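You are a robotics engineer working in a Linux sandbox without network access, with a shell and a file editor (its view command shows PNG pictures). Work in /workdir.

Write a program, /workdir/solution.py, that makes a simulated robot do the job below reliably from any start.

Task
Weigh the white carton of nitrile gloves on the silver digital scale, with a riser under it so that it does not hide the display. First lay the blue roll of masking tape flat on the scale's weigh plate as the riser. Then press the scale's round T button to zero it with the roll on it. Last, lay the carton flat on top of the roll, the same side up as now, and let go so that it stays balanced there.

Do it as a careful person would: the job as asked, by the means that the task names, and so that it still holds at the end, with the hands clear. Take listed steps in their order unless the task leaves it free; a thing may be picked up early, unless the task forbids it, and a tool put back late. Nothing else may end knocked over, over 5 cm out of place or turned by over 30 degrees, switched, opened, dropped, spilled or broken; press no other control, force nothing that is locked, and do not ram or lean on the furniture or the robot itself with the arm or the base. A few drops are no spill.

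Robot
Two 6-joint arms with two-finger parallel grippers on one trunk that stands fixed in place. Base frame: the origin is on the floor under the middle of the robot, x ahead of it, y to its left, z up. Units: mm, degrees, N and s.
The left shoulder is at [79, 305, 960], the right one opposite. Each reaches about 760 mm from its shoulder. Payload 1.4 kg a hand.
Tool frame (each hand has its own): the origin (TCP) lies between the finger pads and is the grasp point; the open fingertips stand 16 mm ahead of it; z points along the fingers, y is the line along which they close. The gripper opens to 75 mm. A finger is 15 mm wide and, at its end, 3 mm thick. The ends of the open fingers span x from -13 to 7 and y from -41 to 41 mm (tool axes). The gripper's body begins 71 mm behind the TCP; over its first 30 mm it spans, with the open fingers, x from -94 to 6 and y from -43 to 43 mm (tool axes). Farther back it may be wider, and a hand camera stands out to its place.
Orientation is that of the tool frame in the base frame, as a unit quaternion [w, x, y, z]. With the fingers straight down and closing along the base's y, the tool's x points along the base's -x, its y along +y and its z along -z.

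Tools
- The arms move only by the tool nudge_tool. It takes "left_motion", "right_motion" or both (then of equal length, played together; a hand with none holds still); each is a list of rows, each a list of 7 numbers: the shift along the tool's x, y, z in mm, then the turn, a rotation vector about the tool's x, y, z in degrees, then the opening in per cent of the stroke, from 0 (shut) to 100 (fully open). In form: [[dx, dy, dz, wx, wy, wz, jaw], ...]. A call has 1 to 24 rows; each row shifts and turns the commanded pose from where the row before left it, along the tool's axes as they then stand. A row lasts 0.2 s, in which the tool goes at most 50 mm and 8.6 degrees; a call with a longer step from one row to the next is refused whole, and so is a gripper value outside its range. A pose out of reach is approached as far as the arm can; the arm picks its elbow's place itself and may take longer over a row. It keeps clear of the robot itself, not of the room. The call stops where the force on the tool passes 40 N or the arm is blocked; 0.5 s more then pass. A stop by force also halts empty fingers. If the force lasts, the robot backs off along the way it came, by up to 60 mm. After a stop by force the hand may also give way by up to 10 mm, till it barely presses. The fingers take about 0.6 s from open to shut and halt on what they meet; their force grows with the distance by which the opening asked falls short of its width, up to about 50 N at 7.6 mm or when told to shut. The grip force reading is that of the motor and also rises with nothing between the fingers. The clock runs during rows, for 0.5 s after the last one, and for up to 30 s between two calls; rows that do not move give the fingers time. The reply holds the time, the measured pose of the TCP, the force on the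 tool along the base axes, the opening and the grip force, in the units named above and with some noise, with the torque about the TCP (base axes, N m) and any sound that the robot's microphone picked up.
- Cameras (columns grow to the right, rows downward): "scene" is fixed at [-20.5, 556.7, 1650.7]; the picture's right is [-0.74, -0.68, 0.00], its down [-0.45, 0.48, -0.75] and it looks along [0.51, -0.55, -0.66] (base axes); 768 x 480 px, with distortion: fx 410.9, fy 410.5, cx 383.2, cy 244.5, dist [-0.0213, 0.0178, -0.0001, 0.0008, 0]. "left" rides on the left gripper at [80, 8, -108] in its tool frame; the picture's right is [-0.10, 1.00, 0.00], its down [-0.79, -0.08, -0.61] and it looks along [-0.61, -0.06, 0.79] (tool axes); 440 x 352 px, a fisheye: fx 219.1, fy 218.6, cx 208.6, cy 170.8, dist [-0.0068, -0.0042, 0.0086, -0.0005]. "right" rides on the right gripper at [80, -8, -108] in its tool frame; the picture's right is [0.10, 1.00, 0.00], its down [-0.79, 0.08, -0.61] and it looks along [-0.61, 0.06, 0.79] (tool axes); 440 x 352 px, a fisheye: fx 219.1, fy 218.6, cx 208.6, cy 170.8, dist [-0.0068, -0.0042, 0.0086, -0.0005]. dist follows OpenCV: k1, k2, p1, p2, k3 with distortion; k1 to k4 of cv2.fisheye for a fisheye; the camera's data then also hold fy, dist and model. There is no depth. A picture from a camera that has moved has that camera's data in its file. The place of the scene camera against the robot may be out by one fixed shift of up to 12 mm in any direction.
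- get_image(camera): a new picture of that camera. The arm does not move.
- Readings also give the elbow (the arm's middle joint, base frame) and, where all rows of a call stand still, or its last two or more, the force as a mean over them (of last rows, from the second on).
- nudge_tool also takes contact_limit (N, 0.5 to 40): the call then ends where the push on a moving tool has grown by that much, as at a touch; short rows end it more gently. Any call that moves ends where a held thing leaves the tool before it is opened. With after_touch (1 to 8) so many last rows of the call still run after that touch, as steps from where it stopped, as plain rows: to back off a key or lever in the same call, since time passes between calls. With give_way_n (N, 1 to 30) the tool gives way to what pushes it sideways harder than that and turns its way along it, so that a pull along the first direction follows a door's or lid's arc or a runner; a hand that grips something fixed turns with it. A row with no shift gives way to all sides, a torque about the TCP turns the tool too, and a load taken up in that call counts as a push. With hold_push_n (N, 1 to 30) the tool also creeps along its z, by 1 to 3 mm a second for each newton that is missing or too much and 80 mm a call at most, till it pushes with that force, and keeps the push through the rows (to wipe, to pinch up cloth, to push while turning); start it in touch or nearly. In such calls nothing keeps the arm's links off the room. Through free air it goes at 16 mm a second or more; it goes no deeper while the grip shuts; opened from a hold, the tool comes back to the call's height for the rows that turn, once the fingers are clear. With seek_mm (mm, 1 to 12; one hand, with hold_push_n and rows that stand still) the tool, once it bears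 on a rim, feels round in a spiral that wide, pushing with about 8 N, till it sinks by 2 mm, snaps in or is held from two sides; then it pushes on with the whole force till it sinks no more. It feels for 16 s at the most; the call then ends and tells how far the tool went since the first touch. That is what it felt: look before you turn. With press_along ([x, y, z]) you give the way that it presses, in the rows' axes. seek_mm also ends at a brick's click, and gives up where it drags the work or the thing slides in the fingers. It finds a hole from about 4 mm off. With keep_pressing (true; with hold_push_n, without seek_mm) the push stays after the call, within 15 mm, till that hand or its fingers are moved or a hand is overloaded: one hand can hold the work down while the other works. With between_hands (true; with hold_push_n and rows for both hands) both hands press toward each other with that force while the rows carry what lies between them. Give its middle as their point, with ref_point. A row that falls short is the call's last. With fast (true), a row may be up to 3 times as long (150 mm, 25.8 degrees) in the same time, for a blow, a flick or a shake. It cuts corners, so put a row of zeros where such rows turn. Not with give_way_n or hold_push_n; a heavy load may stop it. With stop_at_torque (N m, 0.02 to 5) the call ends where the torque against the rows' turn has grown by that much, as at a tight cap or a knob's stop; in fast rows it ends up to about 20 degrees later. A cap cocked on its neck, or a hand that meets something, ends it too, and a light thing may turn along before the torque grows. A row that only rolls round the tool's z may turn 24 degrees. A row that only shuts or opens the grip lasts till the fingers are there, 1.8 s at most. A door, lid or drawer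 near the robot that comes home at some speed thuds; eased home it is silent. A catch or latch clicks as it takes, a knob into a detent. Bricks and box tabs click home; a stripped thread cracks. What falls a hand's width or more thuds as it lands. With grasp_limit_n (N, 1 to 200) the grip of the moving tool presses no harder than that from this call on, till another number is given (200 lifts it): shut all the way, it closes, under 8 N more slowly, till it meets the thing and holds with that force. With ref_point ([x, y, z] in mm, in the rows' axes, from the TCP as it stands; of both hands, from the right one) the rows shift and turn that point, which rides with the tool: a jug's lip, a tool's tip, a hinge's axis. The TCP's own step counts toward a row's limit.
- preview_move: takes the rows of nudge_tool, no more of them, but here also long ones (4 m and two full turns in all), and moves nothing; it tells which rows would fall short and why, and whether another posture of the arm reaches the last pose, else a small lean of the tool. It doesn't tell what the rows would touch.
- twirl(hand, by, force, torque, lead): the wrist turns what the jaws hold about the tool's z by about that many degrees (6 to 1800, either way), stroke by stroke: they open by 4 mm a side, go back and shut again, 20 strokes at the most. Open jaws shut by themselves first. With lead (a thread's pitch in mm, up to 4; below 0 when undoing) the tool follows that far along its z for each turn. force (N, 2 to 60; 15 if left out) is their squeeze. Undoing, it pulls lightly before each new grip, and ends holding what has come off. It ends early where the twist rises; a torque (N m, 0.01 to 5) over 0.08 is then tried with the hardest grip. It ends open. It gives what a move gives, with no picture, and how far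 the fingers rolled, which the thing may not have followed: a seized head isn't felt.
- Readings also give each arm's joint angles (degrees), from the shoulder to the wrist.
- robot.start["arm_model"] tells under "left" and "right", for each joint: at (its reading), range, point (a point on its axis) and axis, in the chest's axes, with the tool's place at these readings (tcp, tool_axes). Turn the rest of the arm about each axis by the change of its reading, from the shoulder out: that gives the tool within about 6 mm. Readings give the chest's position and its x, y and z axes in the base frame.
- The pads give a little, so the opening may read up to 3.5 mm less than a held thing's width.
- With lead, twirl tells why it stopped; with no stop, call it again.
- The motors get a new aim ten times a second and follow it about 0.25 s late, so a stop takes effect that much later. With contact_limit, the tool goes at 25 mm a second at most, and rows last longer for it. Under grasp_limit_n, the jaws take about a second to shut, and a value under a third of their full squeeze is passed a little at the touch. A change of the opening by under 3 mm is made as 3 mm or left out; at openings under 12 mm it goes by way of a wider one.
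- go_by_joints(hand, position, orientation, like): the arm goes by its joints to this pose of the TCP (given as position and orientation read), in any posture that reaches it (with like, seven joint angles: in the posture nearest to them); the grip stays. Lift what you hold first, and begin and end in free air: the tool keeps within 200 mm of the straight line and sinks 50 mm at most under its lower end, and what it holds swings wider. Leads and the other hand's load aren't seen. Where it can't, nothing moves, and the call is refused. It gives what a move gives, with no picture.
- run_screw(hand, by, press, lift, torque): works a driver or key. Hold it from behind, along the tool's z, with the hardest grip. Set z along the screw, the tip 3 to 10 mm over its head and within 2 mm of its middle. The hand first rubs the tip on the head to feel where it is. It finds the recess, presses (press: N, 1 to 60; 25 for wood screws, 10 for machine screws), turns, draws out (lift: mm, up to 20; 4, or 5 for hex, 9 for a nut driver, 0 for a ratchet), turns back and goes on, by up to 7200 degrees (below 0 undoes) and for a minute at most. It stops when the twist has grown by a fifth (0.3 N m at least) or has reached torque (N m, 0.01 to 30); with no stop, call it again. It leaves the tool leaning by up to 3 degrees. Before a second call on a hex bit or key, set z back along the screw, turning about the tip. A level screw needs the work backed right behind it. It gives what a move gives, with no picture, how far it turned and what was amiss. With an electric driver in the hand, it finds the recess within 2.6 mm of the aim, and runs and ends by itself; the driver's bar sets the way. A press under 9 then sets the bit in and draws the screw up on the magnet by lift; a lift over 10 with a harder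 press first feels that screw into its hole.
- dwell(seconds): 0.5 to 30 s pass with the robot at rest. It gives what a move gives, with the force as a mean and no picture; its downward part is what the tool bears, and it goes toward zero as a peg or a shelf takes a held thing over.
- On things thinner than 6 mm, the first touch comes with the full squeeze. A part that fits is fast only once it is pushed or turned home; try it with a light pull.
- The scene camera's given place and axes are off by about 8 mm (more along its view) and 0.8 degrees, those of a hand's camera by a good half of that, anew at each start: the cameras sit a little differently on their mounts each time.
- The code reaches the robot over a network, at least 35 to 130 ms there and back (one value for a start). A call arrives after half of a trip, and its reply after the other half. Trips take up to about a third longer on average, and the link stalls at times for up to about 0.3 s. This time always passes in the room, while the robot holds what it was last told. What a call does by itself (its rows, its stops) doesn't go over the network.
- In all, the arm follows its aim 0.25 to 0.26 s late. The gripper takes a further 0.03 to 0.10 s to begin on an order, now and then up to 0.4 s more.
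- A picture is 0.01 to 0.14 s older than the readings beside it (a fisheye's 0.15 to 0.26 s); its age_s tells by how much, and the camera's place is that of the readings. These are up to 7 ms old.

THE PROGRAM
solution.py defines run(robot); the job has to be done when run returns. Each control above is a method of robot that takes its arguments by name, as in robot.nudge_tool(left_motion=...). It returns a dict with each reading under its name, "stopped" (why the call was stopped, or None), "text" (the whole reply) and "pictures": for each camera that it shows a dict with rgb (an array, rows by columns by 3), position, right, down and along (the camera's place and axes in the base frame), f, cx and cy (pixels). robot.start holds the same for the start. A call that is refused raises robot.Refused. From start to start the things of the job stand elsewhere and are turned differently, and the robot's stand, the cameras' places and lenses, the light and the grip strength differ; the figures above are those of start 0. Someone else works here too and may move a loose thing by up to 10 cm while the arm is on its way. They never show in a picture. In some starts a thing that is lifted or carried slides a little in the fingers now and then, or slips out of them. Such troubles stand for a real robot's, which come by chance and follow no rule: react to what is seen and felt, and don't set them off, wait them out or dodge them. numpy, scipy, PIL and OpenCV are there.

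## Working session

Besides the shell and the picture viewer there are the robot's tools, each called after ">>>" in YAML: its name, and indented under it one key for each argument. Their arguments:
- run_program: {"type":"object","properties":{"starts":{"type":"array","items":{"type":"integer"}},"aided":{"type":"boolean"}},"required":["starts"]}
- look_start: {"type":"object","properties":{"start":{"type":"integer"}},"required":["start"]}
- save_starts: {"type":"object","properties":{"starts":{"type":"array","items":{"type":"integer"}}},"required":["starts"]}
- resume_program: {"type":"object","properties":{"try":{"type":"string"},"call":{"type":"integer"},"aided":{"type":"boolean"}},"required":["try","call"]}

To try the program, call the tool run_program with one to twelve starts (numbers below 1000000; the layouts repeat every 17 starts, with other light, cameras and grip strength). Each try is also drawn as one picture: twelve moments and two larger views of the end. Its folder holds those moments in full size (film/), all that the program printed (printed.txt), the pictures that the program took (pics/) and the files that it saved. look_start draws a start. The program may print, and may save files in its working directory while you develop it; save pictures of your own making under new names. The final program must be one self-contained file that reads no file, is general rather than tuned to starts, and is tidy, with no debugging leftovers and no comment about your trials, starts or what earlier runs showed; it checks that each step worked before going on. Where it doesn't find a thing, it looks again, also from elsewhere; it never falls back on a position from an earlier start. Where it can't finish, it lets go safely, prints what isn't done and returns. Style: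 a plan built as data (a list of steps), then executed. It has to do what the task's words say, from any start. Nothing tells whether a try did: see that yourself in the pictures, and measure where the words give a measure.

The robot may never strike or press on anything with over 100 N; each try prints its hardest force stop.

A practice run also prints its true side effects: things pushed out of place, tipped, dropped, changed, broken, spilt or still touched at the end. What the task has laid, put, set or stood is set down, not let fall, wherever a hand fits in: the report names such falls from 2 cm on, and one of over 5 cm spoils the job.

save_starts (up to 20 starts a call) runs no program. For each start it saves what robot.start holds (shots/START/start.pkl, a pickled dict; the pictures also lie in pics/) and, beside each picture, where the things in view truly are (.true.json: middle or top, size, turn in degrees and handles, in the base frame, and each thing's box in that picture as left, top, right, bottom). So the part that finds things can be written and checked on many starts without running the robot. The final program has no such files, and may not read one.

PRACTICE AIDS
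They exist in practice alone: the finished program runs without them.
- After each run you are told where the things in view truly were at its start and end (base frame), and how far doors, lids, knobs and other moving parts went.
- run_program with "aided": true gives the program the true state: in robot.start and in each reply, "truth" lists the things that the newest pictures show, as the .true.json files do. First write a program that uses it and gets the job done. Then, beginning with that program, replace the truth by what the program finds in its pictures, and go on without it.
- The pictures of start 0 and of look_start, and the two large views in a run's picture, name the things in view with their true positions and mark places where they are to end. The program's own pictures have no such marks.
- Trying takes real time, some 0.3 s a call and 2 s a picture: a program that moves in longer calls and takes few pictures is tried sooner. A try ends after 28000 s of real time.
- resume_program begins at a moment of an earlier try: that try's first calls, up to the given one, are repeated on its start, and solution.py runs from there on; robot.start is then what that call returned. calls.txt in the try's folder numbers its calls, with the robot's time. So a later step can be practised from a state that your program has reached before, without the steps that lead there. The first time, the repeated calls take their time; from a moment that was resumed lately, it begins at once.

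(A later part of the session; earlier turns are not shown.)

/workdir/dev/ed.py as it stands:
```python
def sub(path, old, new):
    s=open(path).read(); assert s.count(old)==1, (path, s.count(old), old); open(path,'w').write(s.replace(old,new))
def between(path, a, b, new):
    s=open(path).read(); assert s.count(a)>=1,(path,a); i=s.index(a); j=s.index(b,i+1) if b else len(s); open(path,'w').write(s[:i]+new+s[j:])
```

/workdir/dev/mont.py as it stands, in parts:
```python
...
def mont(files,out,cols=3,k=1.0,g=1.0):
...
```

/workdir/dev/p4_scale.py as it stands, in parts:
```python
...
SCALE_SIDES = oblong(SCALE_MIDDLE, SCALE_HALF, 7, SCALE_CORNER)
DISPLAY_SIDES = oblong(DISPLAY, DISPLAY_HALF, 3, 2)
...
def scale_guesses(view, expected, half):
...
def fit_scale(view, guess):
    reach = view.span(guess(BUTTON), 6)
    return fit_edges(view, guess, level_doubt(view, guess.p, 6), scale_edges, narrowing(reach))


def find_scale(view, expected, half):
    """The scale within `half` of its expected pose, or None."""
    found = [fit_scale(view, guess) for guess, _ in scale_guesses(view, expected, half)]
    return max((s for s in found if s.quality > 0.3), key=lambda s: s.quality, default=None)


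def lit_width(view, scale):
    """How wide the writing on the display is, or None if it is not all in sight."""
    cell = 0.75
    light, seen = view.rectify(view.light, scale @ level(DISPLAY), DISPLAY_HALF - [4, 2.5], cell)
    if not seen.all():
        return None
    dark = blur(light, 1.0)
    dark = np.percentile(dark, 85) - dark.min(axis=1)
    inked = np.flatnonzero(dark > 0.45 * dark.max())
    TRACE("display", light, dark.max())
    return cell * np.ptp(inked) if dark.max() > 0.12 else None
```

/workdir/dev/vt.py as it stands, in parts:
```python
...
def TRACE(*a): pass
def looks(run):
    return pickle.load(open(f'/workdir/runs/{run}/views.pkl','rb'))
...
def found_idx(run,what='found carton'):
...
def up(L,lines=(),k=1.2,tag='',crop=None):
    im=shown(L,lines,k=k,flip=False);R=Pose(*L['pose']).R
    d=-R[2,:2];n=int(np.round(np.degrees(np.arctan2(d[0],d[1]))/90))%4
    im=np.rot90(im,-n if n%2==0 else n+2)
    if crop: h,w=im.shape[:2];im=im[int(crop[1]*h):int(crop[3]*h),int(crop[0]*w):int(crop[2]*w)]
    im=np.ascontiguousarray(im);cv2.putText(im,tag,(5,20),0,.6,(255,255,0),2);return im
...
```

```bash
cd /workdir/dev; cat p7_plan.py
```

```text
# ---------------------------------------------------------------- choosing grips and ways

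ROLL_JAW = 48.0
TIP = vec(7, 0, 16)

# Balls (x, y, z, radius) that stand for the gripper's body, camera and wrist, with some air around them.
BODY = np.array([*([x, y, z, 6] for x in (6, -44, -94) for y in (-43, 0, 43) for z in (-68, -101)),
                 [80, 0, -108, 25], [40, 0, -125, 18], *([-44, 0, z, 42] for z in (-125, -155, -185))])
FINGER = np.vstack([polyline(FINGER_BACK, 12), polyline(FINGER_BACK * [1, 0, 1], 12), polyline(FINGER_PAD, 15)])

# The middle and the half size of the box around each thing, in its own frame.
BOXES = {"roll": (ROLL_HEIGHT / 2 * UP, vec(ROLL_RADIUS, ROLL_RADIUS, ROLL_HEIGHT / 2)),
         "scale": (SCALE_MIDDLE - 9 * UP, vec(*SCALE_HALF, 9)),
         "carton": (0 * UP, CARTON_HALF),
         "bin": (0 * UP, BIN_HALF)}
TOPS = {"bin": BENCH + 2 * BIN_HALF[2], "roll": PLATE + ROLL_HEIGHT, "scale": PLATE}


def box_gap(points, pose, half):
    outside = np.abs(pose.inv()(points)) - half
    return np.linalg.norm(np.maximum(outside, 0), axis=1) + np.minimum(outside.max(axis=1), 0)


def box_corners(half):
    return np.array(list(product((-1, 1), repeat=3))) * half


def cheapest(options, works):
    """The (cost, option) of least cost that works; (inf, None) if there is none."""
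    return next((pair for pair in sorted(options, key=lambda pair: pair[0]) if works(pair[1])), (math.inf, None))


def outward(arm, point):
    return unit((point - arm.kinematics.base) * [1, 1, 0])


def backed_off(arm, pose, back, up):
    return pose.shifted(up * UP - back * outward(arm, pose.p))


def resting(arm, azimuth=None):
    """The hand drawn in and held high: out to its own side, or facing the azimuth."""
    azimuth = 22 * arm.side if azimuth is None else azimuth
    place = arm.kinematics.base * [1, 1, 0] + rot_z(azimuth) @ [260, 0, BENCH + 190]
    return Pose(place, attitude(azimuth, 35))


@dataclass
class Scene:
    """Where the things were last seen."""
    roll: Pose = None
    scale: Pose = None
    carton: Pose = None
    bin: Pose = None

    def gap(self, hand, opening, ignore=None):
        """The least room between the hand and the bench or the things on it."""
        fingers = np.vstack([finger(FINGER, side, opening) for side in (-1, 1)])
        points, radii = hand(np.vstack([BODY[:, :3], fingers])), np.r_[BODY[:, 3], np.zeros(len(fingers))]
        gaps = [points[:, 2] - BENCH]
        for name, (middle, half) in BOXES.items():
            if name != ignore and getattr(self, name):
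                gaps.append(box_gap(points, getattr(self, name) @ level(middle), half))
        return (np.min(gaps, axis=0) - radii).min()

    def allows(self, arm, poses, opening, slack, gap, ignore=None):
        return all(arm.slack(pose) >= slack and self.gap(pose, opening, ignore) >= gap for pose in poses)

    def under(self, point, ignore):
        """The height of what a thing at this point would lie on."""
        for name, top in TOPS.items():
            pose, (middle, half) = getattr(self, name), BOXES[name]
            if name != ignore and pose and np.all(np.abs(pose.inv()(point) - middle)[:2] < half[:2]):
                return top
        return BENCH


def overlooking(scene, arm, point, nearest=120):
    """A pose from which the hand's camera looks down on the point and what lies in front of it."""
    def hand(option):
        back, up = option
        return backed_off(arm, Pose(point, attitude(heading(outward(arm, point)), 30)), back, up)

    options = [(back + 2 * up, (back, up)) for back in range(nearest, 400, 30) for up in (135, 175, 215)]
    option = cheapest(options, lambda o: scene.allows(arm, [hand(o)], STROKE, 8, 35))[1]
    return hand(option) if option else resting(arm, heading(outward(arm, point)))


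def roll_grip(side, tilt, lean=0.0):
    """The hand in the roll's frame: one finger in the hole, one outside, both pointing along the wall."""
    height = 21 + 0.4 * ROLL_JAW * math.sin(math.radians(lean))
    return Pose(vec(0, side * ROLL_WALL, height), rot([-side * lean, 0, 0]) @ attitude(0, tilt))


def over_roll(arm, grip):
    return backed_off(arm, grip, 22, 42)


@dataclass
class RollTake:
    side: int
    tilt: float
    yaw: float
    lean: float

    def hand(self, roll):
        axes = turn_between(UP, roll.R[:, 2]) @ rot_z(self.yaw)
        return Pose(roll.p, axes) @ roll_grip(self.side, self.tilt, self.lean)

    def works(self, scene, arm, roll, slack):
        hand = self.hand(roll)
        return scene.allows(arm, [hand, over_roll(arm, hand)], ROLL_JAW, slack, 0, "roll")


def plan_roll_take(scene, arm, roll, side, tilt):
    ahead = heading(outward(arm, roll.p))
    options = [(abs(swing) / 25 + lean / 2, RollTake(side, tilt, ahead + swing, lean))
               for swing in range(-60, 61, 10) for lean in (0, 8, 16, 24)]
    return cheapest(options, lambda take: take.works(scene, arm, roll, 5))


def plan_roll_release(scene, arm, place, held, slack):
    """The hand's pose that sets the held roll down at the place; at full stretch it tips or falls short a little."""
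    out = outward(arm, place)

    def hand(option):
        swing, tip, short = option
        roll = level(place - short * out, heading(out) + swing)
        return roll.turned(rot(np.cross(out, UP) * tip), roll.p - ROLL_RADIUS * out) @ held.inv()

    options = [(abs(swing) / 25 + tip / 3 + short / 2, (swing, tip, short))
               for swing in range(-60, 61, 10) for tip in (0, 4, 8, 12) for short in (0, 7)]
    cost, option = cheapest(options, lambda o: scene.allows(
        arm, [hand(o), over_roll(arm, hand(o))], ROLL_JAW, slack, -5, "roll"))
    return cost, option and hand(option)


def plan_roll_carry(scene, arm, roll, place):
    """The cheapest way for one arm to take the roll such that it can also set it down at the place."""
    best = (math.inf, None)
    if max(flat_distance(point, arm.kinematics.base) for point in (roll.p, place)) > 740:
        return best
    for tilt, side in product((35, 40, 30, 45, 22, 49), (arm.side, -arm.side)):
        cost = abs(tilt - 35) / 10 + max(0, tilt - 45) / 4
        if cost < best[0]:
            taking, take = plan_roll_take(scene, arm, roll, side, tilt)
            if cost + taking < best[0]:
                cost += taking + plan_roll_release(scene, arm, place, roll_grip(side, tilt).inv(), 5)[0]
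                best = min(best, (cost, take), key=lambda pair: pair[0])
    return best


def plan_roll_move(scene, arms):
    """Which arm moves the roll next and where to, in the scale's frame: the plate, or a stop for the other arm."""
    options = [(plan_roll_carry(scene, arm, scene.roll, scene.scale.p)[0], arm, 0 * UP) for arm in arms]
    if min(option[0] for option in options) > 7:
        for (first, second), side in product((arms, arms[::-1]), (1, -1)):
            stop = vec(-70, side * (SCALE_HALF[1] + ROLL_RADIUS + 25), BENCH - PLATE)
            place = scene.scale(stop)
            if box_gap(place[None], scene.bin, BIN_HALF)[0] > 2 * ROLL_RADIUS:
                options.append((5 + plan_roll_carry(scene, first, scene.roll, place)[0]
                                + plan_roll_carry(scene, second, level(place), scene.scale.p)[0], first, stop))
    cost, arm, target = min(options, key=lambda option: option[0])
    if math.isinf(cost):
        raise Trouble("the roll or the plate is out of reach")
    return arm, target


def on_button(scale, axes):
    """The hand with the lowest corner of its shut fingers on the button."""
    return Pose(scale(BUTTON + UP) - axes @ TIP, axes)


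def over_button(arm, press):
    return backed_off(arm, press, 50, 70)


def plan_press(scene, arms):
    """The arm and the tool axes for pressing the button."""
    options = [(abs(tilt - 25) / 10 + abs(azimuth - scene.scale.yaw) / 40 + abs(swing) / 30 + 1.5 * rank,
                (arm, attitude(azimuth, tilt)))
               for rank, arm in enumerate(arms) for tilt in range(15, 46, 5) for swing in range(-30, 31, 15)
               for azimuth in [heading(outward(arm, scene.scale(BUTTON))) + swing]]

    def works(option):
        arm, press = option[0], on_button(scene.scale, option[1])
        return (scene.allows(arm, [press], 0, 8, 0) and scene.allows(arm, [press.shifted(15 * UP)], 0, 8, 15)
                and scene.allows(arm, [over_button(arm, press)], 0, 5, 25))

    option = cheapest(options, works)[1]
    if not option:
        raise Trouble("the button is out of reach")
    return option


def carton_grip(end, swing, depth):
    """The hand in the carton's frame, jaws over and under the left (1) or right (-1) end that overhangs the bin."""
    axes = attitude(-end * swing, 90, -end * 90)
    return Pose(vec(depth - CARTON_HALF[0], end * (BIN_HALF[1] + 9), 0) - axes @ TIP, axes)


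def beside_carton(carton, grip, room):
    """The hand drawn off the carton's end, with this much room at the fingertips."""
    away = unit(vec(0, np.sign(grip.p[1]), 0) - grip.R[:, 2])
    return carton @ grip.shifted(away * (CARTON_HALF[1] + room - abs(grip(TIP)[1])) / abs(away[1]))


def facing_carton(carton, grip, room):
    """The hand in line with its place beside the carton, but this far in front of the printed side."""
    hand = carton.inv() @ beside_carton(carton, grip, 12)
    return carton @ hand.shifted(vec(-CARTON_HALF[0] - room - hand(TIP)[0], 0, 0))


def on_roll(scene, turn):
    return level(scene.roll.p + (ROLL_HEIGHT + CARTON_HALF[2]) * UP, scene.scale.yaw + turn)


def carried(scene, carton, grip):
    """The carton raised to pass over the bin; higher if the lower finger has to cross the bin too."""
    crossing = grip.p[1] * scene.bin.inv()(scene.scale.p)[1] < 0
    return level([*carton.p[:2], CARTON_ON_BIN + (60 if crossing else 38)], carton.yaw)


def plan_carton_release(scene, arm, grip, slack):
    """How far to turn the carton from square so that the hand can lay it on the roll and get away."""
    def works(turn):
        carton = on_roll(scene, turn)
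        hand, inward = carton @ grip, carton.R[:, 1] * -np.sign(grip.p[1])
        poses = [hand, beside_carton(carton, grip, 15), carried(scene, carton, grip) @ grip]
        return (scene.allows(arm, poses, STROKE, slack, 0, "carton")
                and scene.gap(hand.shifted(5 * inward), STROKE, "carton") > 0)

    return cheapest([(abs(turn) / 5, turn) for turn in range(-20, 21, 5)], works)


def plan_carton(scene, arms):
    """The arm and its grip on the carton."""
    best = (math.inf, None, None)
    for arm, end, swing, depth in product(arms, (1, -1), range(0, 46, 5), (75, 65, 55, 45)):
        grip = carton_grip(end, swing, depth)
        lifted = carried(scene, scene.carton, grip)
        cost = abs(swing - 20) / 15 + (75 - depth) / 15 + (lifted.p[2] - CARTON_ON_BIN) / 10
        poses = [scene.carton @ grip, beside_carton(scene.carton, grip, 12), facing_carton(scene.carton, grip, 90)]
        if cost < best[0] and scene.allows(arm, poses, STROKE, 10, 2) and arm.slack(lifted @ grip) > 10:
            best = min(best, (cost + plan_carton_release(scene, arm, grip, 12)[0], arm, grip), key=lambda b: b[0])
    if best[1] is None:
        raise Trouble("the carton or the roll is out of reach")
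    return best[1:]
```

```bash
cd /workdir/dev; sed -n 1,280p p8_job.py
```

```text
# ---------------------------------------------------------------- the job

THINGS = ("scale", "roll", "carton")
WORK_AREA, WORK_HALF = vec(620, 0, 0), (300, 560)
ROLL_OUTLINE = np.vstack([arc(height * UP, ROLL_RADIUS, 0, 345, 24) for height in (0, ROLL_HEIGHT)])
SCALE_FRONT = np.vstack([arc(BUTTON, 16, 0, 345, 24), DISPLAY_FRAME, SCALE_SIDES[0]])
ZERO_WIDTH = (20, 38)  # "0 g" is this wide on the display; three digits are wider


def slant(pose):
    return math.degrees(math.acos(min(1.0, pose.R[2, 2])))


def levelled(pose, about):
    """The pose made level by a turn about this point of the thing."""
    return pose.turned(turn_between(pose.R[:, 2], UP), pose(about))


@dataclass
class Load:
    """A thing in the fingers: how it lies there, where it was taken, and the least opening that holds it."""
    name: str
    held: Pose
    origin: Pose
    thickness: float


class Job:
    def __init__(self, robot):
        self.robot = robot
        readings = dict(robot.start)
        self.arms = [Arm(robot, hand, readings) for hand in ("left", "right")]
        self.scene = Scene()
        self.load, self.carton_grip, self.carton_taken = None, None, False
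        self.presses = 0
        self.done = set()

    # Getting about

    def travel(self, arm, goal, within=None):
        """Move an empty hand through free air; it draws in first where the direct way passes too near a thing."""
        start, chain = arm.pose, arm.kinematics
        tucks = [resting(arm, heading(outward(arm, pose.p))) for pose in (start, goal)]

        def room(via):
            joints = [chain.inverse(pose)[0] for pose in (start, *via, goal)]
            return min(self.scene.gap(chain.forward(a + share * (b - a)), arm.jaw)
                       for a, b in zip(joints, joints[1:]) for share in np.linspace(0, 1, 15))

        enough = min(35, self.scene.gap(start, arm.jaw), self.scene.gap(goal, arm.jaw)) - 5
        for pose in max(([], tucks[:1], tucks[1:], tucks), key=lambda via: min(room(via), enough)):
            arm.move(pose, straight=False)
        arm.move(goal, straight=False, within=within)

    def rest(self, arm):
        if np.linalg.norm(arm.pose.p - resting(arm).p) > 60:
            self.travel(arm, resting(arm))

    def use(self, arm):
        """Make this the working arm, with the other one out of its way."""
        self.arm = arm
        for other in self.arms:
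            if other is not arm:
                self.rest(other)

    def vantage(self, view, points, stands):
        """Of these poses for the working hand, the one in which most of the points would be in sight."""
        now = self.arm.pose
        return max(stands, key=lambda stand: view.sample(view.light, (now @ stand.inv())(points))[1].mean().round(1))

    # Seeing

    def see_roll(self, view, arm, expected=None, half=(140, 140)):
        found = find_roll(view, self.scene.roll.p if expected is None else expected, half)
        TRACE("found", "roll", found)
        if not found:
            return False
        height = min(PLATE, self.scene.under(found.pose.p, "roll"))
        if arm and slant(found.pose) > 4 + 2 * view.doubt[1]:
            self.scene.roll = found.pose
        else:
            self.scene.roll = level(arm.learn(view, found, height).p if arm else [*found.pose.p[:2], height])
        return True

    def see_scale(self, view, arm, expected=None, half=(120, 120)):
        found = find_scale(view, expected or self.scene.scale, half)
        TRACE("found", "scale", found)
        if found:
            self.scene.scale = (levelled(arm.learn(view, found, PLATE), BUTTON) if arm
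                                else level([*found.pose.p[:2], PLATE], found.pose.yaw))
        return bool(found)

    def see_carton(self, view, arm, near=False):
        """Find the printed side about where the carton was; `near` if that was a moment ago."""
        was = self.scene.carton
        if near:
            found = find_carton(view, SIDE, was, (25, 15), depths=(0, -10, 10))
        else:
            found = find_carton(view, SIDE, was, (90, 60), depths=range(-60, 61, 15), rolls=(0, -4, 4))
        return self.note_carton(found, view, arm)

    def sweep_for_carton(self, view, arm):
        guess = level(WORK_AREA + CARTON_ON_BIN * UP)
        if arm:
            found = find_carton(view, SIDE, guess, (WORK_HALF[1], 60), range(-150, 151, 25), (0, -15, 15))
        else:
            found = find_carton(view, TOP, guess, WORK_HALF[::-1], yaws=range(-30, 31, 6))
        return self.note_carton(found, view, arm)

    def note_carton(self, found, view, arm):
        """Note where the carton is; if it lies level on something known, the arm learns from that."""
        TRACE("found", "carton", found)
        if not found:
            return False
        heights = [CARTON_ON_BIN, *(floor + CARTON_HALF[2] for floor in (BENCH, PLATE, PLATE + ROLL_HEIGHT))]
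        height = min(heights, key=lambda h: abs(h - found.pose.p[2]))
        if not arm:
            self.scene.carton = level([*found.pose.p[:2], height], found.pose.yaw)
        elif slant(found.pose) < 4 + 2 * view.doubt[1]:
            self.scene.carton = levelled(arm.learn(view, found, height), SIDE.frame.p)
        else:
            self.scene.carton = found.pose
        if height == CARTON_ON_BIN and not self.carton_taken:
            self.scene.bin = self.scene.carton.shifted(-(CARTON_HALF[2] + BIN_HALF[2]) * UP)
        return True

    def scene_view(self):
        picture = self.robot.get_image(camera="scene")["pictures"]["scene"]
        return View(picture, camera_pose(picture), (15, 0.8))

    def views(self):
        """Pictures of the whole bench: from the fixed camera, then from both hands in several places."""
        yield self.scene_view(), None
        for azimuth in (0, -25, 20, -45):
            for arm in self.arms:
                self.use(arm)
                self.travel(arm, resting(arm, azimuth * arm.side).shifted(40 * UP))
                yield arm.look(), arm

    def not_in(self, view, arm, names):
        """Look all over this picture for these things; returns those that it does not show."""
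        finders = {"scale": lambda: self.see_scale(view, arm, level(WORK_AREA + PLATE * UP), WORK_HALF),
                   "roll": lambda: self.see_roll(view, arm, WORK_AREA + (BENCH + 9) * UP, WORK_HALF),
                   "carton": lambda: self.sweep_for_carton(view, arm)}
        return [name for name in names if not finders[name]()]

    def search(self, *names):
        for view, arm in self.views():
            names = self.not_in(view, arm, names)
            if not names:
                return
        raise Trouble(f"cannot find the {' or the '.join(names)}")

    def inspect(self, name):
        """Look down on the scale or the roll from nearby, else all over the bench; returns the near picture."""
        arm, see = self.arm, self.see_scale if name == "scale" else self.see_roll
        for nearest in (120, 170):
            self.travel(arm, overlooking(self.scene, arm, getattr(self.scene, name).p, nearest))
            view = arm.look()
            if see(view, arm):
                return view
            self.search(name)
            self.use(arm)
        return None

    def inspect_plate(self):
        """Find the scale and the roll, in one picture if that can be; returns the scale's picture."""
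        view = self.inspect("scale")
        if not view:
            raise Trouble("the scale does not show from nearby")
        if not self.see_roll(view, self.arm):
            self.inspect("roll")
        TRACE("offset", self.scene.scale.inv()(self.scene.roll.p))
        return view

    # Holding

    def grasp(self, name, held, middle, thickness):
        self.arm.grip(0)
        self.arm.load_at = held(middle)
        self.load = Load(name, held, self.arm.pose @ held, thickness)
        self.check_grip()

    def check_grip(self):
        if self.arm.opening < self.load.thickness:
            raise Trouble(f"the {self.load.name} is not in the fingers")

    def look_in_hand(self):
        """Measure how the held thing lies in the fingers; returns the picture with that thing left out."""
        self.check_grip()
        view, hand, load = self.arm.look(), self.arm.pose, self.load
        if load.name == "roll":
            outline = ROLL_OUTLINE
            found = fit_roll(view, hand @ load.held, vec(12, 12, 12, 12, 12, 0.1))
            found = found if found.quality > 0.5 else None
        else:
            outline = box_corners(CARTON_HALF)
            found = find_carton(view, SIDE, hand @ load.held, (25, 20), depths=(0, -12, 12), rolls=(0, -6, 6))
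        TRACE("held", self, found)
        if found:
            load.held = hand.inv() @ found.pose
        view.hide((hand @ load.held)(outline))
        return view

    def bring(self, pose, **how):
        """Move the held thing to this pose."""
        self.arm.move(pose @ self.load.held.inv(), **how)
        self.check_grip()

    def set_down(self, pose):
        """Lower the held thing a little past where it should touch, ease off, let go and draw away."""
        self.arm.move(pose.shifted(-3 * UP) @ self.load.held.inv(), step=6, touching=True, weight=0)
        self.release()

    def release(self):
        arm, load = self.arm, self.load
        arm.relax()
        hand, self.load = arm.pose, None
        thing, (middle, half) = hand @ load.held, BOXES[load.name]
        height = self.scene.under(thing.p, load.name) + half[2] - middle[2]
        setattr(self.scene, load.name, level([*thing.p[:2], height], thing.yaw))
        arm.grip(ROLL_JAW if load.name == "roll" else STROKE)
        self.withdraw(hand)

    def withdraw(self, hand):
        """Draw the open fingers from this pose off the carton's end, or else up and back."""
        arm, grip, self.carton_grip = self.arm, self.carton_grip, None
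        if grip:
            arm.move(beside_carton(hand @ grip.inv(), grip, 14), step=8, touching=True)
            arm.move(facing_carton(hand @ grip.inv(), grip, 70), touching=True)
        else:
            arm.move(over_roll(arm, hand), step=15, touching=True)

    def let_go(self):
        """After trouble: put what is still held back where it was, and get the hand into free air."""
        arm, load = self.arm, self.load
        arm.take_in(self.robot.dwell(seconds=0.6))
        if load and arm.opening >= load.thickness:
            now = arm.pose @ load.held
            clear = carried(self.scene, now, self.carton_grip).p[2] if self.carton_grip else PLATE + 25
            for pose, height in ((now, clear), (load.origin, clear), (load.origin, load.origin.p[2] + 10)):
                self.bring(level([*pose.p[:2], height], pose.yaw), step=50, within=8, weight=WEIGHTS[load.name])
            self.set_down(load.origin)
        elif load:
            self.release()
        else:
            arm.relax()
            if self.carton_grip or self.scene.gap(arm.pose, arm.opening) < 15:
                self.withdraw(arm.pose)

    # Getting ready

    def survey(self):
        """Take in what the fixed camera shows while the hands are still out of its way."""
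        self.not_in(self.scene_view(), None, THINGS)

    def raise_hands(self):
        for arm in self.arms:
            if arm.pose.p[2] < BENCH + 60:
                arm.move(Pose(vec(*arm.pose.p[:2], BENCH + 70), arm.pose.R))
            for azimuth in (None, 0):
                arm.move(resting(arm, azimuth), straight=False)
                if arm.find_camera():
                    break

    def find_things(self):
        missing = [name for name in THINGS if not getattr(self.scene, name)]
        if missing:
            self.search(*missing)

    # The roll

    def lay_roll(self):
        self.use(min(self.arms, key=lambda arm: flat_distance(arm.kinematics.base, self.scene.roll.p)))
        self.inspect("roll")
        self.inspect("scale")
        for _ in range(2):
```

```bash
cd /workdir/dev; sed -n 281,540p p8_job.py; cat trace.py guard.py vt.py ed.py
```

```text
            arm, target = plan_roll_move(self.scene, self.arms)
            self.use(arm)
            self.take_roll(target)
            self.carry_roll(target)
            if not target.any():
                break

    def take_roll(self, target):
        arm, scene, take = self.arm, self.scene, None
        arm.grip(ROLL_JAW)
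        for looks in range(10):
            if not (take and take.works(scene, arm, scene.roll, 2)):
                take = plan_roll_carry(scene, arm, scene.roll, scene.scale(target))[1]
                TRACE("take", take)
            if not take:
                raise Trouble(f"the {arm.hand} hand cannot reach the roll")
            grip = take.hand(scene.roll)
            if looks > 2 and np.linalg.norm(over_roll(arm, grip).p - arm.pose.p) < 5:
                break
            self.travel(arm, over_roll(arm, grip) if looks else backed_off(arm, grip, 80, 100), 3 if looks else None)
            if not self.see_roll(arm.look(), arm):
                raise Trouble("the roll is not where it was")
        else:
            raise Trouble("the hand did not get over the roll")
        arm.move(grip, step=12, within=4)
        if not self.see_roll(arm.look(), arm) or np.linalg.norm(take.hand(scene.roll).p - arm.pose.p) > 10:
            raise Trouble("the fingers did not get astride the roll")
        self.grasp("roll", roll_grip(take.side, take.tilt).inv(), ROLL_HEIGHT / 2 * UP, 8)
        arm.move(over_roll(arm, grip), step=15, weight=WEIGHTS["roll"])

    def carry_roll(self, target):
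        arm, scene = self.arm, self.scene

        def release():
            hand = plan_roll_release(scene, arm, scene.scale(target), self.load.held, 2)[1]
            if not hand:
                raise Trouble(f"the {arm.hand} hand cannot bring the roll there")
            return hand

        view = self.look_in_hand()
        for height in (28, 45, 70) if not target.any() else ():
            hand = release().shifted(height * UP)
            stands = [hand.shifted(scene.scale.R @ [-back, aside, 0])
                      for back in (40, 70, 100, 130) for aside in (0, -40, 40)]
            stands = [stand for stand in stands if scene.allows(arm, [stand], 20, 4, 15, "roll")]
            arm.move(self.vantage(view, scene.scale(SCALE_FRONT), stands or [over_roll(arm, hand)]), step=25)
            view = self.look_in_hand()
            if self.see_scale(view, arm):
                break
        arm.move(backed_off(arm, release(), 8, 20 + PLATE - scene.scale(target)[2]), step=25)
        self.look_in_hand()
        hand = release()
        arm.move(backed_off(arm, hand, 3, 10), step=15, within=3)
        self.set_down(hand @ self.load.held)

    def roll_is_on_plate(self):
        self.inspect_plate()
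        return self.roll_lies_within(15)

    def roll_lies_within(self, limit):
        return flat_distance(self.scene.roll.p, self.scene.scale.p) < limit and slant(self.scene.roll) < 1

    def insist_on_roll(self, limit):
        """Go back in the plan if the roll no longer lies this near the middle of the plate."""
        if not self.roll_lies_within(limit):
            self.done -= {Job.lay_roll, Job.press_button}
            raise Trouble("the roll has shifted")

    # The button

    def press_button(self):
        scene = self.scene
        arm, axes = plan_press(scene, sorted(self.arms, key=lambda a: a is not self.arm))
        self.use(arm)
        arm.grip(0)
        self.travel(arm, over_button(arm, on_button(scene.scale, axes)))
        if not self.see_scale(arm.look(), arm):
            self.inspect("scale")
            raise Trouble("the button was not in sight")
        for height in (28, 14):
            arm.move(on_button(scene.scale, axes).shifted(height * UP), step=20, within=2)
            self.see_scale(arm.look(), arm, half=(25, 25))
        press = on_button(scene.scale, axes)
        arm.move(press.shifted(9 * UP), step=8, within=2)
        self.presses, arm.heard = self.presses + 1, ""
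        arm.move(press.shifted(-(8 + 4 * self.presses) * UP), step=5, touching=True)
        TRACE("snap", arm)
        arm.move(press.shifted(25 * UP), step=15)
        arm.move(over_button(arm, press))

    def display_shows_zero(self):
        """Read the display; only if it cannot be read does the button's click have to do."""
        arm, scene = self.arm, self.scene
        view = arm.look()
        widths = [self.see_scale(view, arm) and lit_width(view, scene.scale)]
        widths.append(lit_width(self.inspect_plate(), scene.scale))
        TRACE("width", widths, arm.heard)
        self.insist_on_roll(20)
        legible = [width for width in widths if width and width > ZERO_WIDTH[0]]
        return legible[0] < ZERO_WIDTH[1] if legible else "click" in arm.heard

    # The carton

    def lay_carton(self):
        if self.carton_taken:
            self.find_carton_again()
        arm, grip = plan_carton(self.scene, self.arms)
        TRACE("grip plan", arm.hand, grip.p)
        self.use(arm)
        self.take_carton(grip)
        self.carry_carton()

    def find_carton_again(self):
        if not self.see_carton(self.arm.look(), self.arm):
            self.search("carton")

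    def take_carton(self, grip):
        arm, scene = self.arm, self.scene
        arm.grip(STROKE)
        for room in (90, 40):
            self.travel(arm, facing_carton(scene.carton, grip, room))
            if not self.see_carton(arm.look(), arm):
                self.search("carton")
                raise Trouble("the carton was not where it had been")
        arm.move(facing_carton(scene.carton, grip, 40), within=5)
        self.carton_grip = grip
        self.straddle_carton(grip)
        self.carton_taken = True
        self.grasp("carton", arm.pose.inv() @ scene.carton, 0 * UP, 50)
        self.look_in_hand()
        arm.loosen(0.5)

    def straddle_carton(self, grip):
        """Pass the fingers over and under the carton's end, from a run-up that has ended at just the right height."""
        arm, scene = self.arm, self.scene

        def miss(goal):
            arm.move(goal(), step=10)
            if not self.see_carton(arm.look(), arm, near=True):
                raise Trouble("lost sight of the carton")
            TRACE("miss", arm.pose(TIP) - goal()(TIP))
            return arm.pose(TIP) - goal()(TIP)

        arm.move(beside_carton(scene.carton, grip, 22), step=25)
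        miss(lambda: beside_carton(scene.carton, grip, 15))
        for _ in range(6):
            off = miss(lambda: beside_carton(scene.carton, grip, 6))
            if abs(off[2]) < 1.6 and np.linalg.norm(off) < 5:
                break
            arm.move(beside_carton(scene.carton, grip, 17), step=15)
        for goal in (lambda: beside_carton(scene.carton, grip, -9), lambda: scene.carton @ grip):
            for _ in range(3):
                if np.linalg.norm(miss(goal)) < 5:
                    break
        if np.linalg.norm(arm.pose.p - (scene.carton @ grip).p) > 10:
            raise Trouble("the fingers did not get around the carton's end")

    def carry_carton(self):
        arm, scene, grip = self.arm, self.scene, self.carton_grip

        def goal():
            turn = plan_carton_release(scene, arm, grip, 4)[1]
            if turn is None:
                raise Trouble(f"the {arm.hand} hand cannot bring the carton to the roll")
            return on_roll(scene, turn)

        arm.move(arm.pose, weight=WEIGHTS["carton"], touching=True)
        self.bring(carried(scene, scene.carton, grip), step=60, within=8)
        view = self.look_in_hand()
        for spread in (1.0, 1.5, 0.5):
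            over = carried(scene, goal(), grip) @ self.load.held.inv()
            stands = [over.shifted(spread * vec(-back, aside, 0)) for back in (30, 60, 90) for aside in (0, -40, 40)]
            stands = [stand for stand in stands if scene.allows(arm, [stand], STROKE, 6, 10, "carton")]
            arm.move(self.vantage(view, scene.roll(ROLL_OUTLINE), stands or [over]), step=160)
            view = self.look_in_hand()
            if self.see_roll(view, arm):
                break
        else:
            self.done -= {Job.lay_roll, Job.press_button}
            raise Trouble("the roll is not in sight")
        self.insist_on_roll(42)
        self.bring(carried(scene, goal(), grip), step=160)
        self.bring(goal().shifted(30 * UP), step=80)
        self.look_in_hand()
        carton = goal()
        self.bring(carton.shifted(12 * UP), step=60, within=4)
        self.set_down(carton)

    def carton_is_on_roll(self):
        scene = self.scene
        self.find_carton_again()
        TRACE("offset", scene.roll.inv()(scene.carton.p))
        return (flat_distance(scene.carton.p, scene.roll.p) < 22 and slant(scene.carton) < 1
                and abs(scene.carton.p[2] - on_roll(scene, 0).p[2]) < 8)

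    def clear_hands(self):
        for arm in self.arms:
            self.rest(arm)


@dataclass
class Step:
    what: str
    act: Callable
    worked: Callable = None
    tries: int = 2


PLAN = [
    Step("look over the bench", Job.survey),
    Step("raise the hands", Job.raise_hands),
    Step("find the scale, the roll and the carton", Job.find_things),
    Step("lay the roll on the weigh plate", Job.lay_roll, Job.roll_is_on_plate, tries=8),
    Step("zero the scale with its T button", Job.press_button, Job.display_shows_zero, tries=6),
    Step("lay the carton on the roll", Job.lay_carton, Job.carton_is_on_roll, tries=5),
    Step("take the hands clear", Job.clear_hands),
]


def attempt(job, what, action):
    """Whether the action ran through and did not answer False."""
    try:
        return action(job) in (None, True)
    except (Trouble, job.robot.Refused) as trouble:
        print(f"While trying to {what}: {trouble}.")
        return False


def carry_out(job, step):
    """Try the step once and check it; returns whether it is safe to go on."""
    TRACE("step", step.what)
    if attempt(job, step.what, step.act) and (not step.worked or attempt(job, step.what, step.worked)):
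        job.done.add(step.act)
        return True
    print(f"This has not worked yet: {step.what}.")
    return any(attempt(job, "let go", Job.let_go) for _ in range(3))


def run(robot):
    job = Job(robot)
    tries = {step.what: step.tries for step in PLAN}
    while undone := [step for step in PLAN if step.act not in job.done]:
        step = undone[0]
        tries[step.what] -= 1
        if tries[step.what] < 0 or not carry_out(job, step):
            if not job.load:
                attempt(job, "take the hands clear", Job.clear_hands)
            print("Not done: " + "; ".join(step.what for step in undone) + ".")
            return
    print("Done: the carton lies on the roll on the zeroed scale.")


import pickle as _pickle, builtins as _b, time as _time
_LOG = []; _MOVES = []
_OUT = open("trace.txt", "w", buffering=1)
_T0 = _time.time()
def print(*a):
    _b.print(*a); _b.print("##", *a, file=_OUT)
def TRACE(kind, *a):
    print = lambda *x: _b.print(*x, file=_OUT)
    f = lambda v, n=1: str(np.round(np.asarray(v, float), n).tolist()).replace(", ", " ").replace(".0 ", " ").replace(".0]", "]")
    if kind == "move":
        arm, goal, stopped = a; p = arm.pose
        print(f" t{arm.readings['t']:.0f} {arm.hand[0]}", f(goal.p, 0), "err", f(p.p - goal.p), f(rotvec(p.R @ goal.R.T)), "sl%.0f" % arm.slack(goal), "w%.1f" % arm.opening, stopped or "", "SHORT" if any("reach" in k for k in arm.readings) else "", arm.readings.pop("heard", None) or "")
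        for k in [k for k in arm.readings if "reach" in k]: del arm.readings[k]
    elif kind == "adapt":
        arm, turned, miss = a
        _MOVES.append(dict(hand=arm.hand, t=arm.readings["t"], aim=arm.kinematics.inverse(arm.aim)[0], joints=arm.joints, sense=arm.sense, turned=turned, miss=miss, weight=arm.weight, give=arm.give(arm.joints), bias=arm.bias, friction=arm.friction))
    elif kind == "grip": print(" grip", a[0].jaw, a[0].opening, a[0].reading("finger_force"))
    elif kind == "look":
        arm, picture, view = a
        _LOG.append(dict(hand=arm.hand, picture=picture, pose=(view.pose.p, view.pose.R), doubt=view.doubt, clear=view.clear > .5, tool=(arm.pose.p, arm.pose.R), opening=arm.opening, t=arm.readings["t"], joints=arm.joints, offsets=arm.offsets))
        print(f"  look #{len(_LOG) - 1}")
    elif kind == "snap": a[0].look()
    elif kind == "learn": print("   learn", f(a[2]), "off", f(a[0].offsets))
    elif kind == "found": print("   found", a[0], *((f(a[1].pose.p), f(rotvec(a[1].pose.R)), "q%.2f" % a[1].quality) if a[1] else ("NONE",)))
    elif kind == "held":
        job, s = a
        if s:
            was = job.arm.pose @ job.load.held
            print("   held", job.load.name, f(s.pose.p), "moved", f(s.pose.p - was.p), f(rotvec(s.pose.R @ was.R.T)), "q%.2f" % s.quality, "w", job.arm.opening)
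        else: print("   held NONE w", job.arm.opening)
    elif kind == "display": pass
    elif kind == "print":
        if a[1] < .9: print("   print", f(a, 2))
    elif kind == "step": print("STEP", a[0], "real %.0f" % (_time.time() - _T0))
    else: print("  ", kind, *[f(x, 2) if isinstance(x, (np.ndarray, float)) else x for x in a])

_plain_run = run
def run(robot):
    try: _plain_run(robot)
    finally: _pickle.dump(_LOG, open("views.pkl", "wb")); _pickle.dump(_MOVES, open("moves.pkl", "wb"))


import os as _os, threading as _threading, signal as _signal
_inner_run = run
def run(robot):
    def _late(*a): raise TimeoutError('watchdog')
    try:
        _signal.signal(_signal.SIGALRM, _late); _signal.alarm(900)
    except Exception as e: print('no alarm', e)
    t = _threading.Timer(940, lambda: _os._exit(3)); t.daemon = True; t.start()
    try: _inner_run(robot)
    finally:
        t.cancel()
        try: _signal.alarm(0)
        except Exception: pass
"""vision test helpers"""
import pickle,glob,sys,time
src=''.join(open(f).read() for f in sorted(glob.glob('/workdir/dev/p[1-7]_*.py')))
exec(compile(src,'parts','exec'))
from mont import mont
from kin import load,truth
def logs(pat):
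    out=[]
    for f in sorted(glob.glob(f'/workdir/runs/{pat}/log.pkl')):
        for r in pickle.load(open(f,'rb')): r['run']=f.split('/')[-2];out.append(r)
    return out
def hand_of(r):
    h=r['cam'];st=r['state'];o=st[h+'_orientation'];return Pose(vec(*st[h+'_position']),Rotation.from_quat([*o[1:],o[0]]).as_matrix())
def view_of(r,mask=True):
    pic=r['pictures'][r['cam']]
    if r['cam']=='scene': return View(pic,camera_pose(pic),(18,1))
    v=View(pic,camera_pose(pic),(12,3.5));H=hand_of(r);w=r['state'][r['cam']+'_gripper_width']
    if mask:
        for side in(-1,1): v.hide(H(finger(np.vstack([FINGER_BACK,FINGER_PAD,[[7,0,16],[7,0,-65]]]),side,w)),7)
        v.clear[245:]=0
    return v
def tr(r): return {t['name']:t for t in r['truth']}
def scenes():
    return [dict(cam='scene',run=str(s),tag='start',pictures=load(s)['pictures'],truth=list(truth(s).values())) for s in range(57)]
def overlay(r,v,lines,k=2):
    im=cv2.resize(r['pictures'][r['cam']]['rgb'],None,fx=k,fy=k,interpolation=cv2.INTER_CUBIC)
    for L in lines:
        for u in (v.project(L)+.5)*k-.5: cv2.circle(im,tuple(int(x) for x in np.round(np.clip(u,-999,9999))),1,(255,0,0),-1)
    cv2.putText(im,r['run']+' '+r['tag'],(5,20),0,.6,(255,255,0),2)
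    return im
def TRACE(*a): pass
def looks(run):
    return pickle.load(open(f'/workdir/runs/{run}/views.pkl','rb'))
def view_at(L):
    v=View(L['picture'],Pose(*L['pose']),L['doubt']);v.clear=np.float32(L['clear']);return v
def shown(L,lines=(),k=2,tag='',flip=True,g=0.8):
    v=view_at(L);im=(255*(np.asarray(L['picture']['rgb'])/255.)**g).astype('uint8')
    im=cv2.resize(im,None,fx=k,fy=k,interpolation=cv2.INTER_CUBIC)
    for P in lines:
        for u in (v.project(P)+.5)*k-.5: cv2.circle(im,tuple(int(x) for x in np.round(np.clip(u,-999,9999))),1,(255,0,0),-1)
    if flip: im=np.ascontiguousarray(im[::-1,::-1])
    cv2.putText(im,tag,(5,20),0,.6,(255,255,0),2)
    return im
import re
def found_idx(run,what='found carton'):
    out=[];cur=None
    for l in open(f'/workdir/runs/{run}/trace.txt'):
        m=re.match(r'  look #(\d+)',l)
        if m: cur=int(m[1])
        elif l.startswith(' t'): cur=None
        elif what in l and cur is not None:
            n=re.findall(r'-?[\d.]+',l)
            out.append((cur,Pose(vec(*map(float,n[:3])),rot(list(map(float,n[3:6])))) if len(n)>5 else None))
    return out
def up(L,lines=(),k=1.2,tag='',crop=None):
    im=shown(L,lines,k=k,flip=False);R=Pose(*L['pose']).R
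    d=-R[2,:2];n=int(np.round(np.degrees(np.arctan2(d[0],d[1]))/90))%4
    im=np.rot90(im,-n if n%2==0 else n+2)
    if crop: h,w=im.shape[:2];im=im[int(crop[1]*h):int(crop[3]*h),int(crop[0]*w):int(crop[2]*w)]
    im=np.ascontiguousarray(im);cv2.putText(im,tag,(5,20),0,.6,(255,255,0),2);return im
def box_lines(pose,half,sp=6):
    C=box_corners(half);return [pose(polyline([a,b],sp)) for i,a in enumerate(C) for b in C[:i] if (a!=b).sum()==1]
def sub(path, old, new):
    s=open(path).read(); assert s.count(old)==1, (path, s.count(old), old); open(path,'w').write(s.replace(old,new))
def between(path, a, b, new):
    s=open(path).read(); assert s.count(a)>=1,(path,a); i=s.index(a); j=s.index(b,i+1) if b else len(s); open(path,'w').write(s[:i]+new+s[j:])
```

```bash
cd /workdir/dev; python3 - <<'E'
from ed import *
between('p4_scale.py','def find_scale(','def lit_width(','''def find_scale(view, expected, half):
    """The scale within `half` of its expected pose, or None."""
    fits = [(value, fit_scale(view, guess)) for guess, value in scale_guesses(view, expected, half)]
    score, best = max(((value * fit.quality, fit) for value, fit in fits), key=lambda f: f[0], default=(0, None))
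    TRACE("scale score", score)
    return best if score > (0.21 if view.fisheye else 0.27) else None


''')
sub('p8_job.py','DISPLAY_FRAME, SCALE_SIDES[0]','*DISPLAY_SIDES, SCALE_SIDES[0]')
E
ls ../runs | tail -12; cat mont.py; grep -v "learn\|^ grip [0-9]\|fingers [lr]" ../runs/020_start19/trace.txt | awk '/^  look/{printf "%s",$2;next}{print}' | sed 's/  */ /g' | sed -n '/lay the carton/,$p' | head -40
```

```text
017_start0
017_start5
018_start1
019_start17
019_start18
019_start22
020_start17
020_start19
020_start20
020_start21
020_start23
020_start24
import sys
from PIL import Image, ImageDraw
import numpy as np, os
def mont(files,out,cols=3,k=1.0,g=1.0):
    ims=[]
    for f in files:
        im=Image.open(f).convert('RGB') if isinstance(f,str) else Image.fromarray(f)
        if g!=1: im=Image.fromarray((255*(np.asarray(im)/255.)**g).astype('uint8'))
        im=im.resize((int(im.width*k),int(im.height*k)),Image.LANCZOS)
        if isinstance(f,str): ImageDraw.Draw(im).text((2,2),os.path.basename(f),fill='yellow')
        ims.append(im)
    w=max(i.width for i in ims);h=max(i.height for i in ims)
    W=Image.new('RGB',(w*cols,h*((len(ims)+cols-1)//cols)))
    for i,im in enumerate(ims): W.paste(im,((i%cols)*w,(i//cols)*h))
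    W.save(out)
if __name__=='__main__':
    mont(sys.argv[4:],'/workdir/pics/z.png',int(sys.argv[1]),float(sys.argv[2]),float(sys.argv[3]))
STEP lay the carton on the roll real 251
 grip plan left [2.46 97.11 0]
 t164 r [301 -397 1130] err [-1.8 -1 1.5] [-0.3 -0.3 -0.4] sl13 w0.0 
 t172 l [409 -148 1098] err [0.5 0.7 1.4] [0.3 -0.1 0] sl31 w75.0 
#37 found carton [597.3 -292.1 1108.3] [-0.5 0.3 -23.1] q0.98
 t180 l [220 95 1130] err [1.7 0.2 0.8] [-0.1 -0.3 0.2] sl18 w75.0 
 t187 l [546 -126 1099] err [-2.1 -1.3 -2.5] [-0 0.3 -0] sl31 w75.0 
#38 found carton [595.9 -294.9 1096.6] [-0.1 0.6 -21.2] q0.99
 t189 l [539 -131 1098] err [0.8 -1.2 -5.3] [0.3 0.4 -0.1] sl30 w75.0 
 t190 l [539 -131 1098] err [-0.3 -0.7 0.4] [-0.2 -0.3 -0.2] sl30 w75.0 
 t193 l [623 -153 1098] err [-1 0.3 3.3] [-0.6 -0.5 0.1] sl24 w75.0 
 t194 l [624 -161 1098] err [1 1.6 1.4] [-0 -0.1 0.1] sl18 w75.0 
#39 found carton [589 -298.8 1099] [0.1 0.2 -22.1] q0.98
 miss [5.74 5.76 0.39]
 t197 l [622 -176 1098] err [-1.8 -1 -0.2] [0.1 -0.1 0.1] sl11 w75.0 
#40 found carton [590.1 -298.3 1098.4] [-0 0.1 -21.9] q0.98
 miss [-2.28 -1.84 -0.64]
 t201 l [626 -192 1098] err [-1.9 1.4 -2.2] [-0.1 0.2 -0.3] sl-1 w75.0 
#41 found carton [595.7 -302.1 1100.5] [-0 0 -22.2] q0.98
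 miss [-7.93 5.36 -4.56]
 t204 l [632 -196 1098] err [-7.4 5 -5] [0.1 0.1 -0] sl-9 w75.0 
#42 found carton [598.1 -303.4 1098.8] [-0 0 -22.1] q0.98
 miss [-9.23 5.89 -5.55]
 t206 l [634 -197 1098] err [-9.1 6.4 -1.8] [0.2 0.1 -0.1] sl-10 w75.0 
#43 found carton [598.9 -303.1 1100.1] [0.1 0 -22] q0.98
 miss [-9.75 6 -3.7]
 t208 l [638 -214 1099] err [-18.1 12.3 -6.8] [-0.8 -0.9 -0.1] sl-23 w75.0 
#44 found carton [596.8 -302.6 1097.8] [0 -0 -22.3] q0.98
 miss [-16.12 11.98 -5.48]
 t211 l [636 -214 1098] err [-19 12.1 -1.1] [-0.4 -0.2 -0.2] sl-21 w75.0 
#45 found carton [598 -302.7 1097.9] [0.1 -0 -22.5] q0.98
 miss [-20.56 12.32 -0.95]
 t213 l [637 -214 1098] err [-18.2 13.1 -6.1] [-0.3 -0.3 0] sl-23 w75.0 
#46 found carton [600.3 -301.3 1097.3] [0.1 0 -22.3] q0.98
 miss [-20.34 11.53 -5.42]
## While trying to lay the carton on the roll: the fingers did not get around the carton's end.
## This has not worked yet: lay the carton on the roll.
 t217 l [619 -201 1093] err [0 0 0] [0 0 0] sl1 w75.0 relax 
 t224 l [611 -157 1092] err [1.8 -1.6 -8.2] [0.4 0.5 0.1] sl30 w75.0 
 t226 l [499 -113 1091] err [0 -1.7 -4.3] [0.2 0.3 0.1] sl30 w75.0 
```

```bash
cd /workdir/dev; cat > bv.py <<'E'
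from vt import *
ims=[]
for run in ['020_start19','020_start17','020_start20','020_start23']:
    Ls=looks(run);idx=found_idx(run)
    for i,p in idx[:3]:
        ims.append(up(Ls[i],[],1.15,f'{run} {i}'))
mont(ims,'/workdir/pics/z.png',4)
E
python3 bv.py
```

```text
(no output)
```

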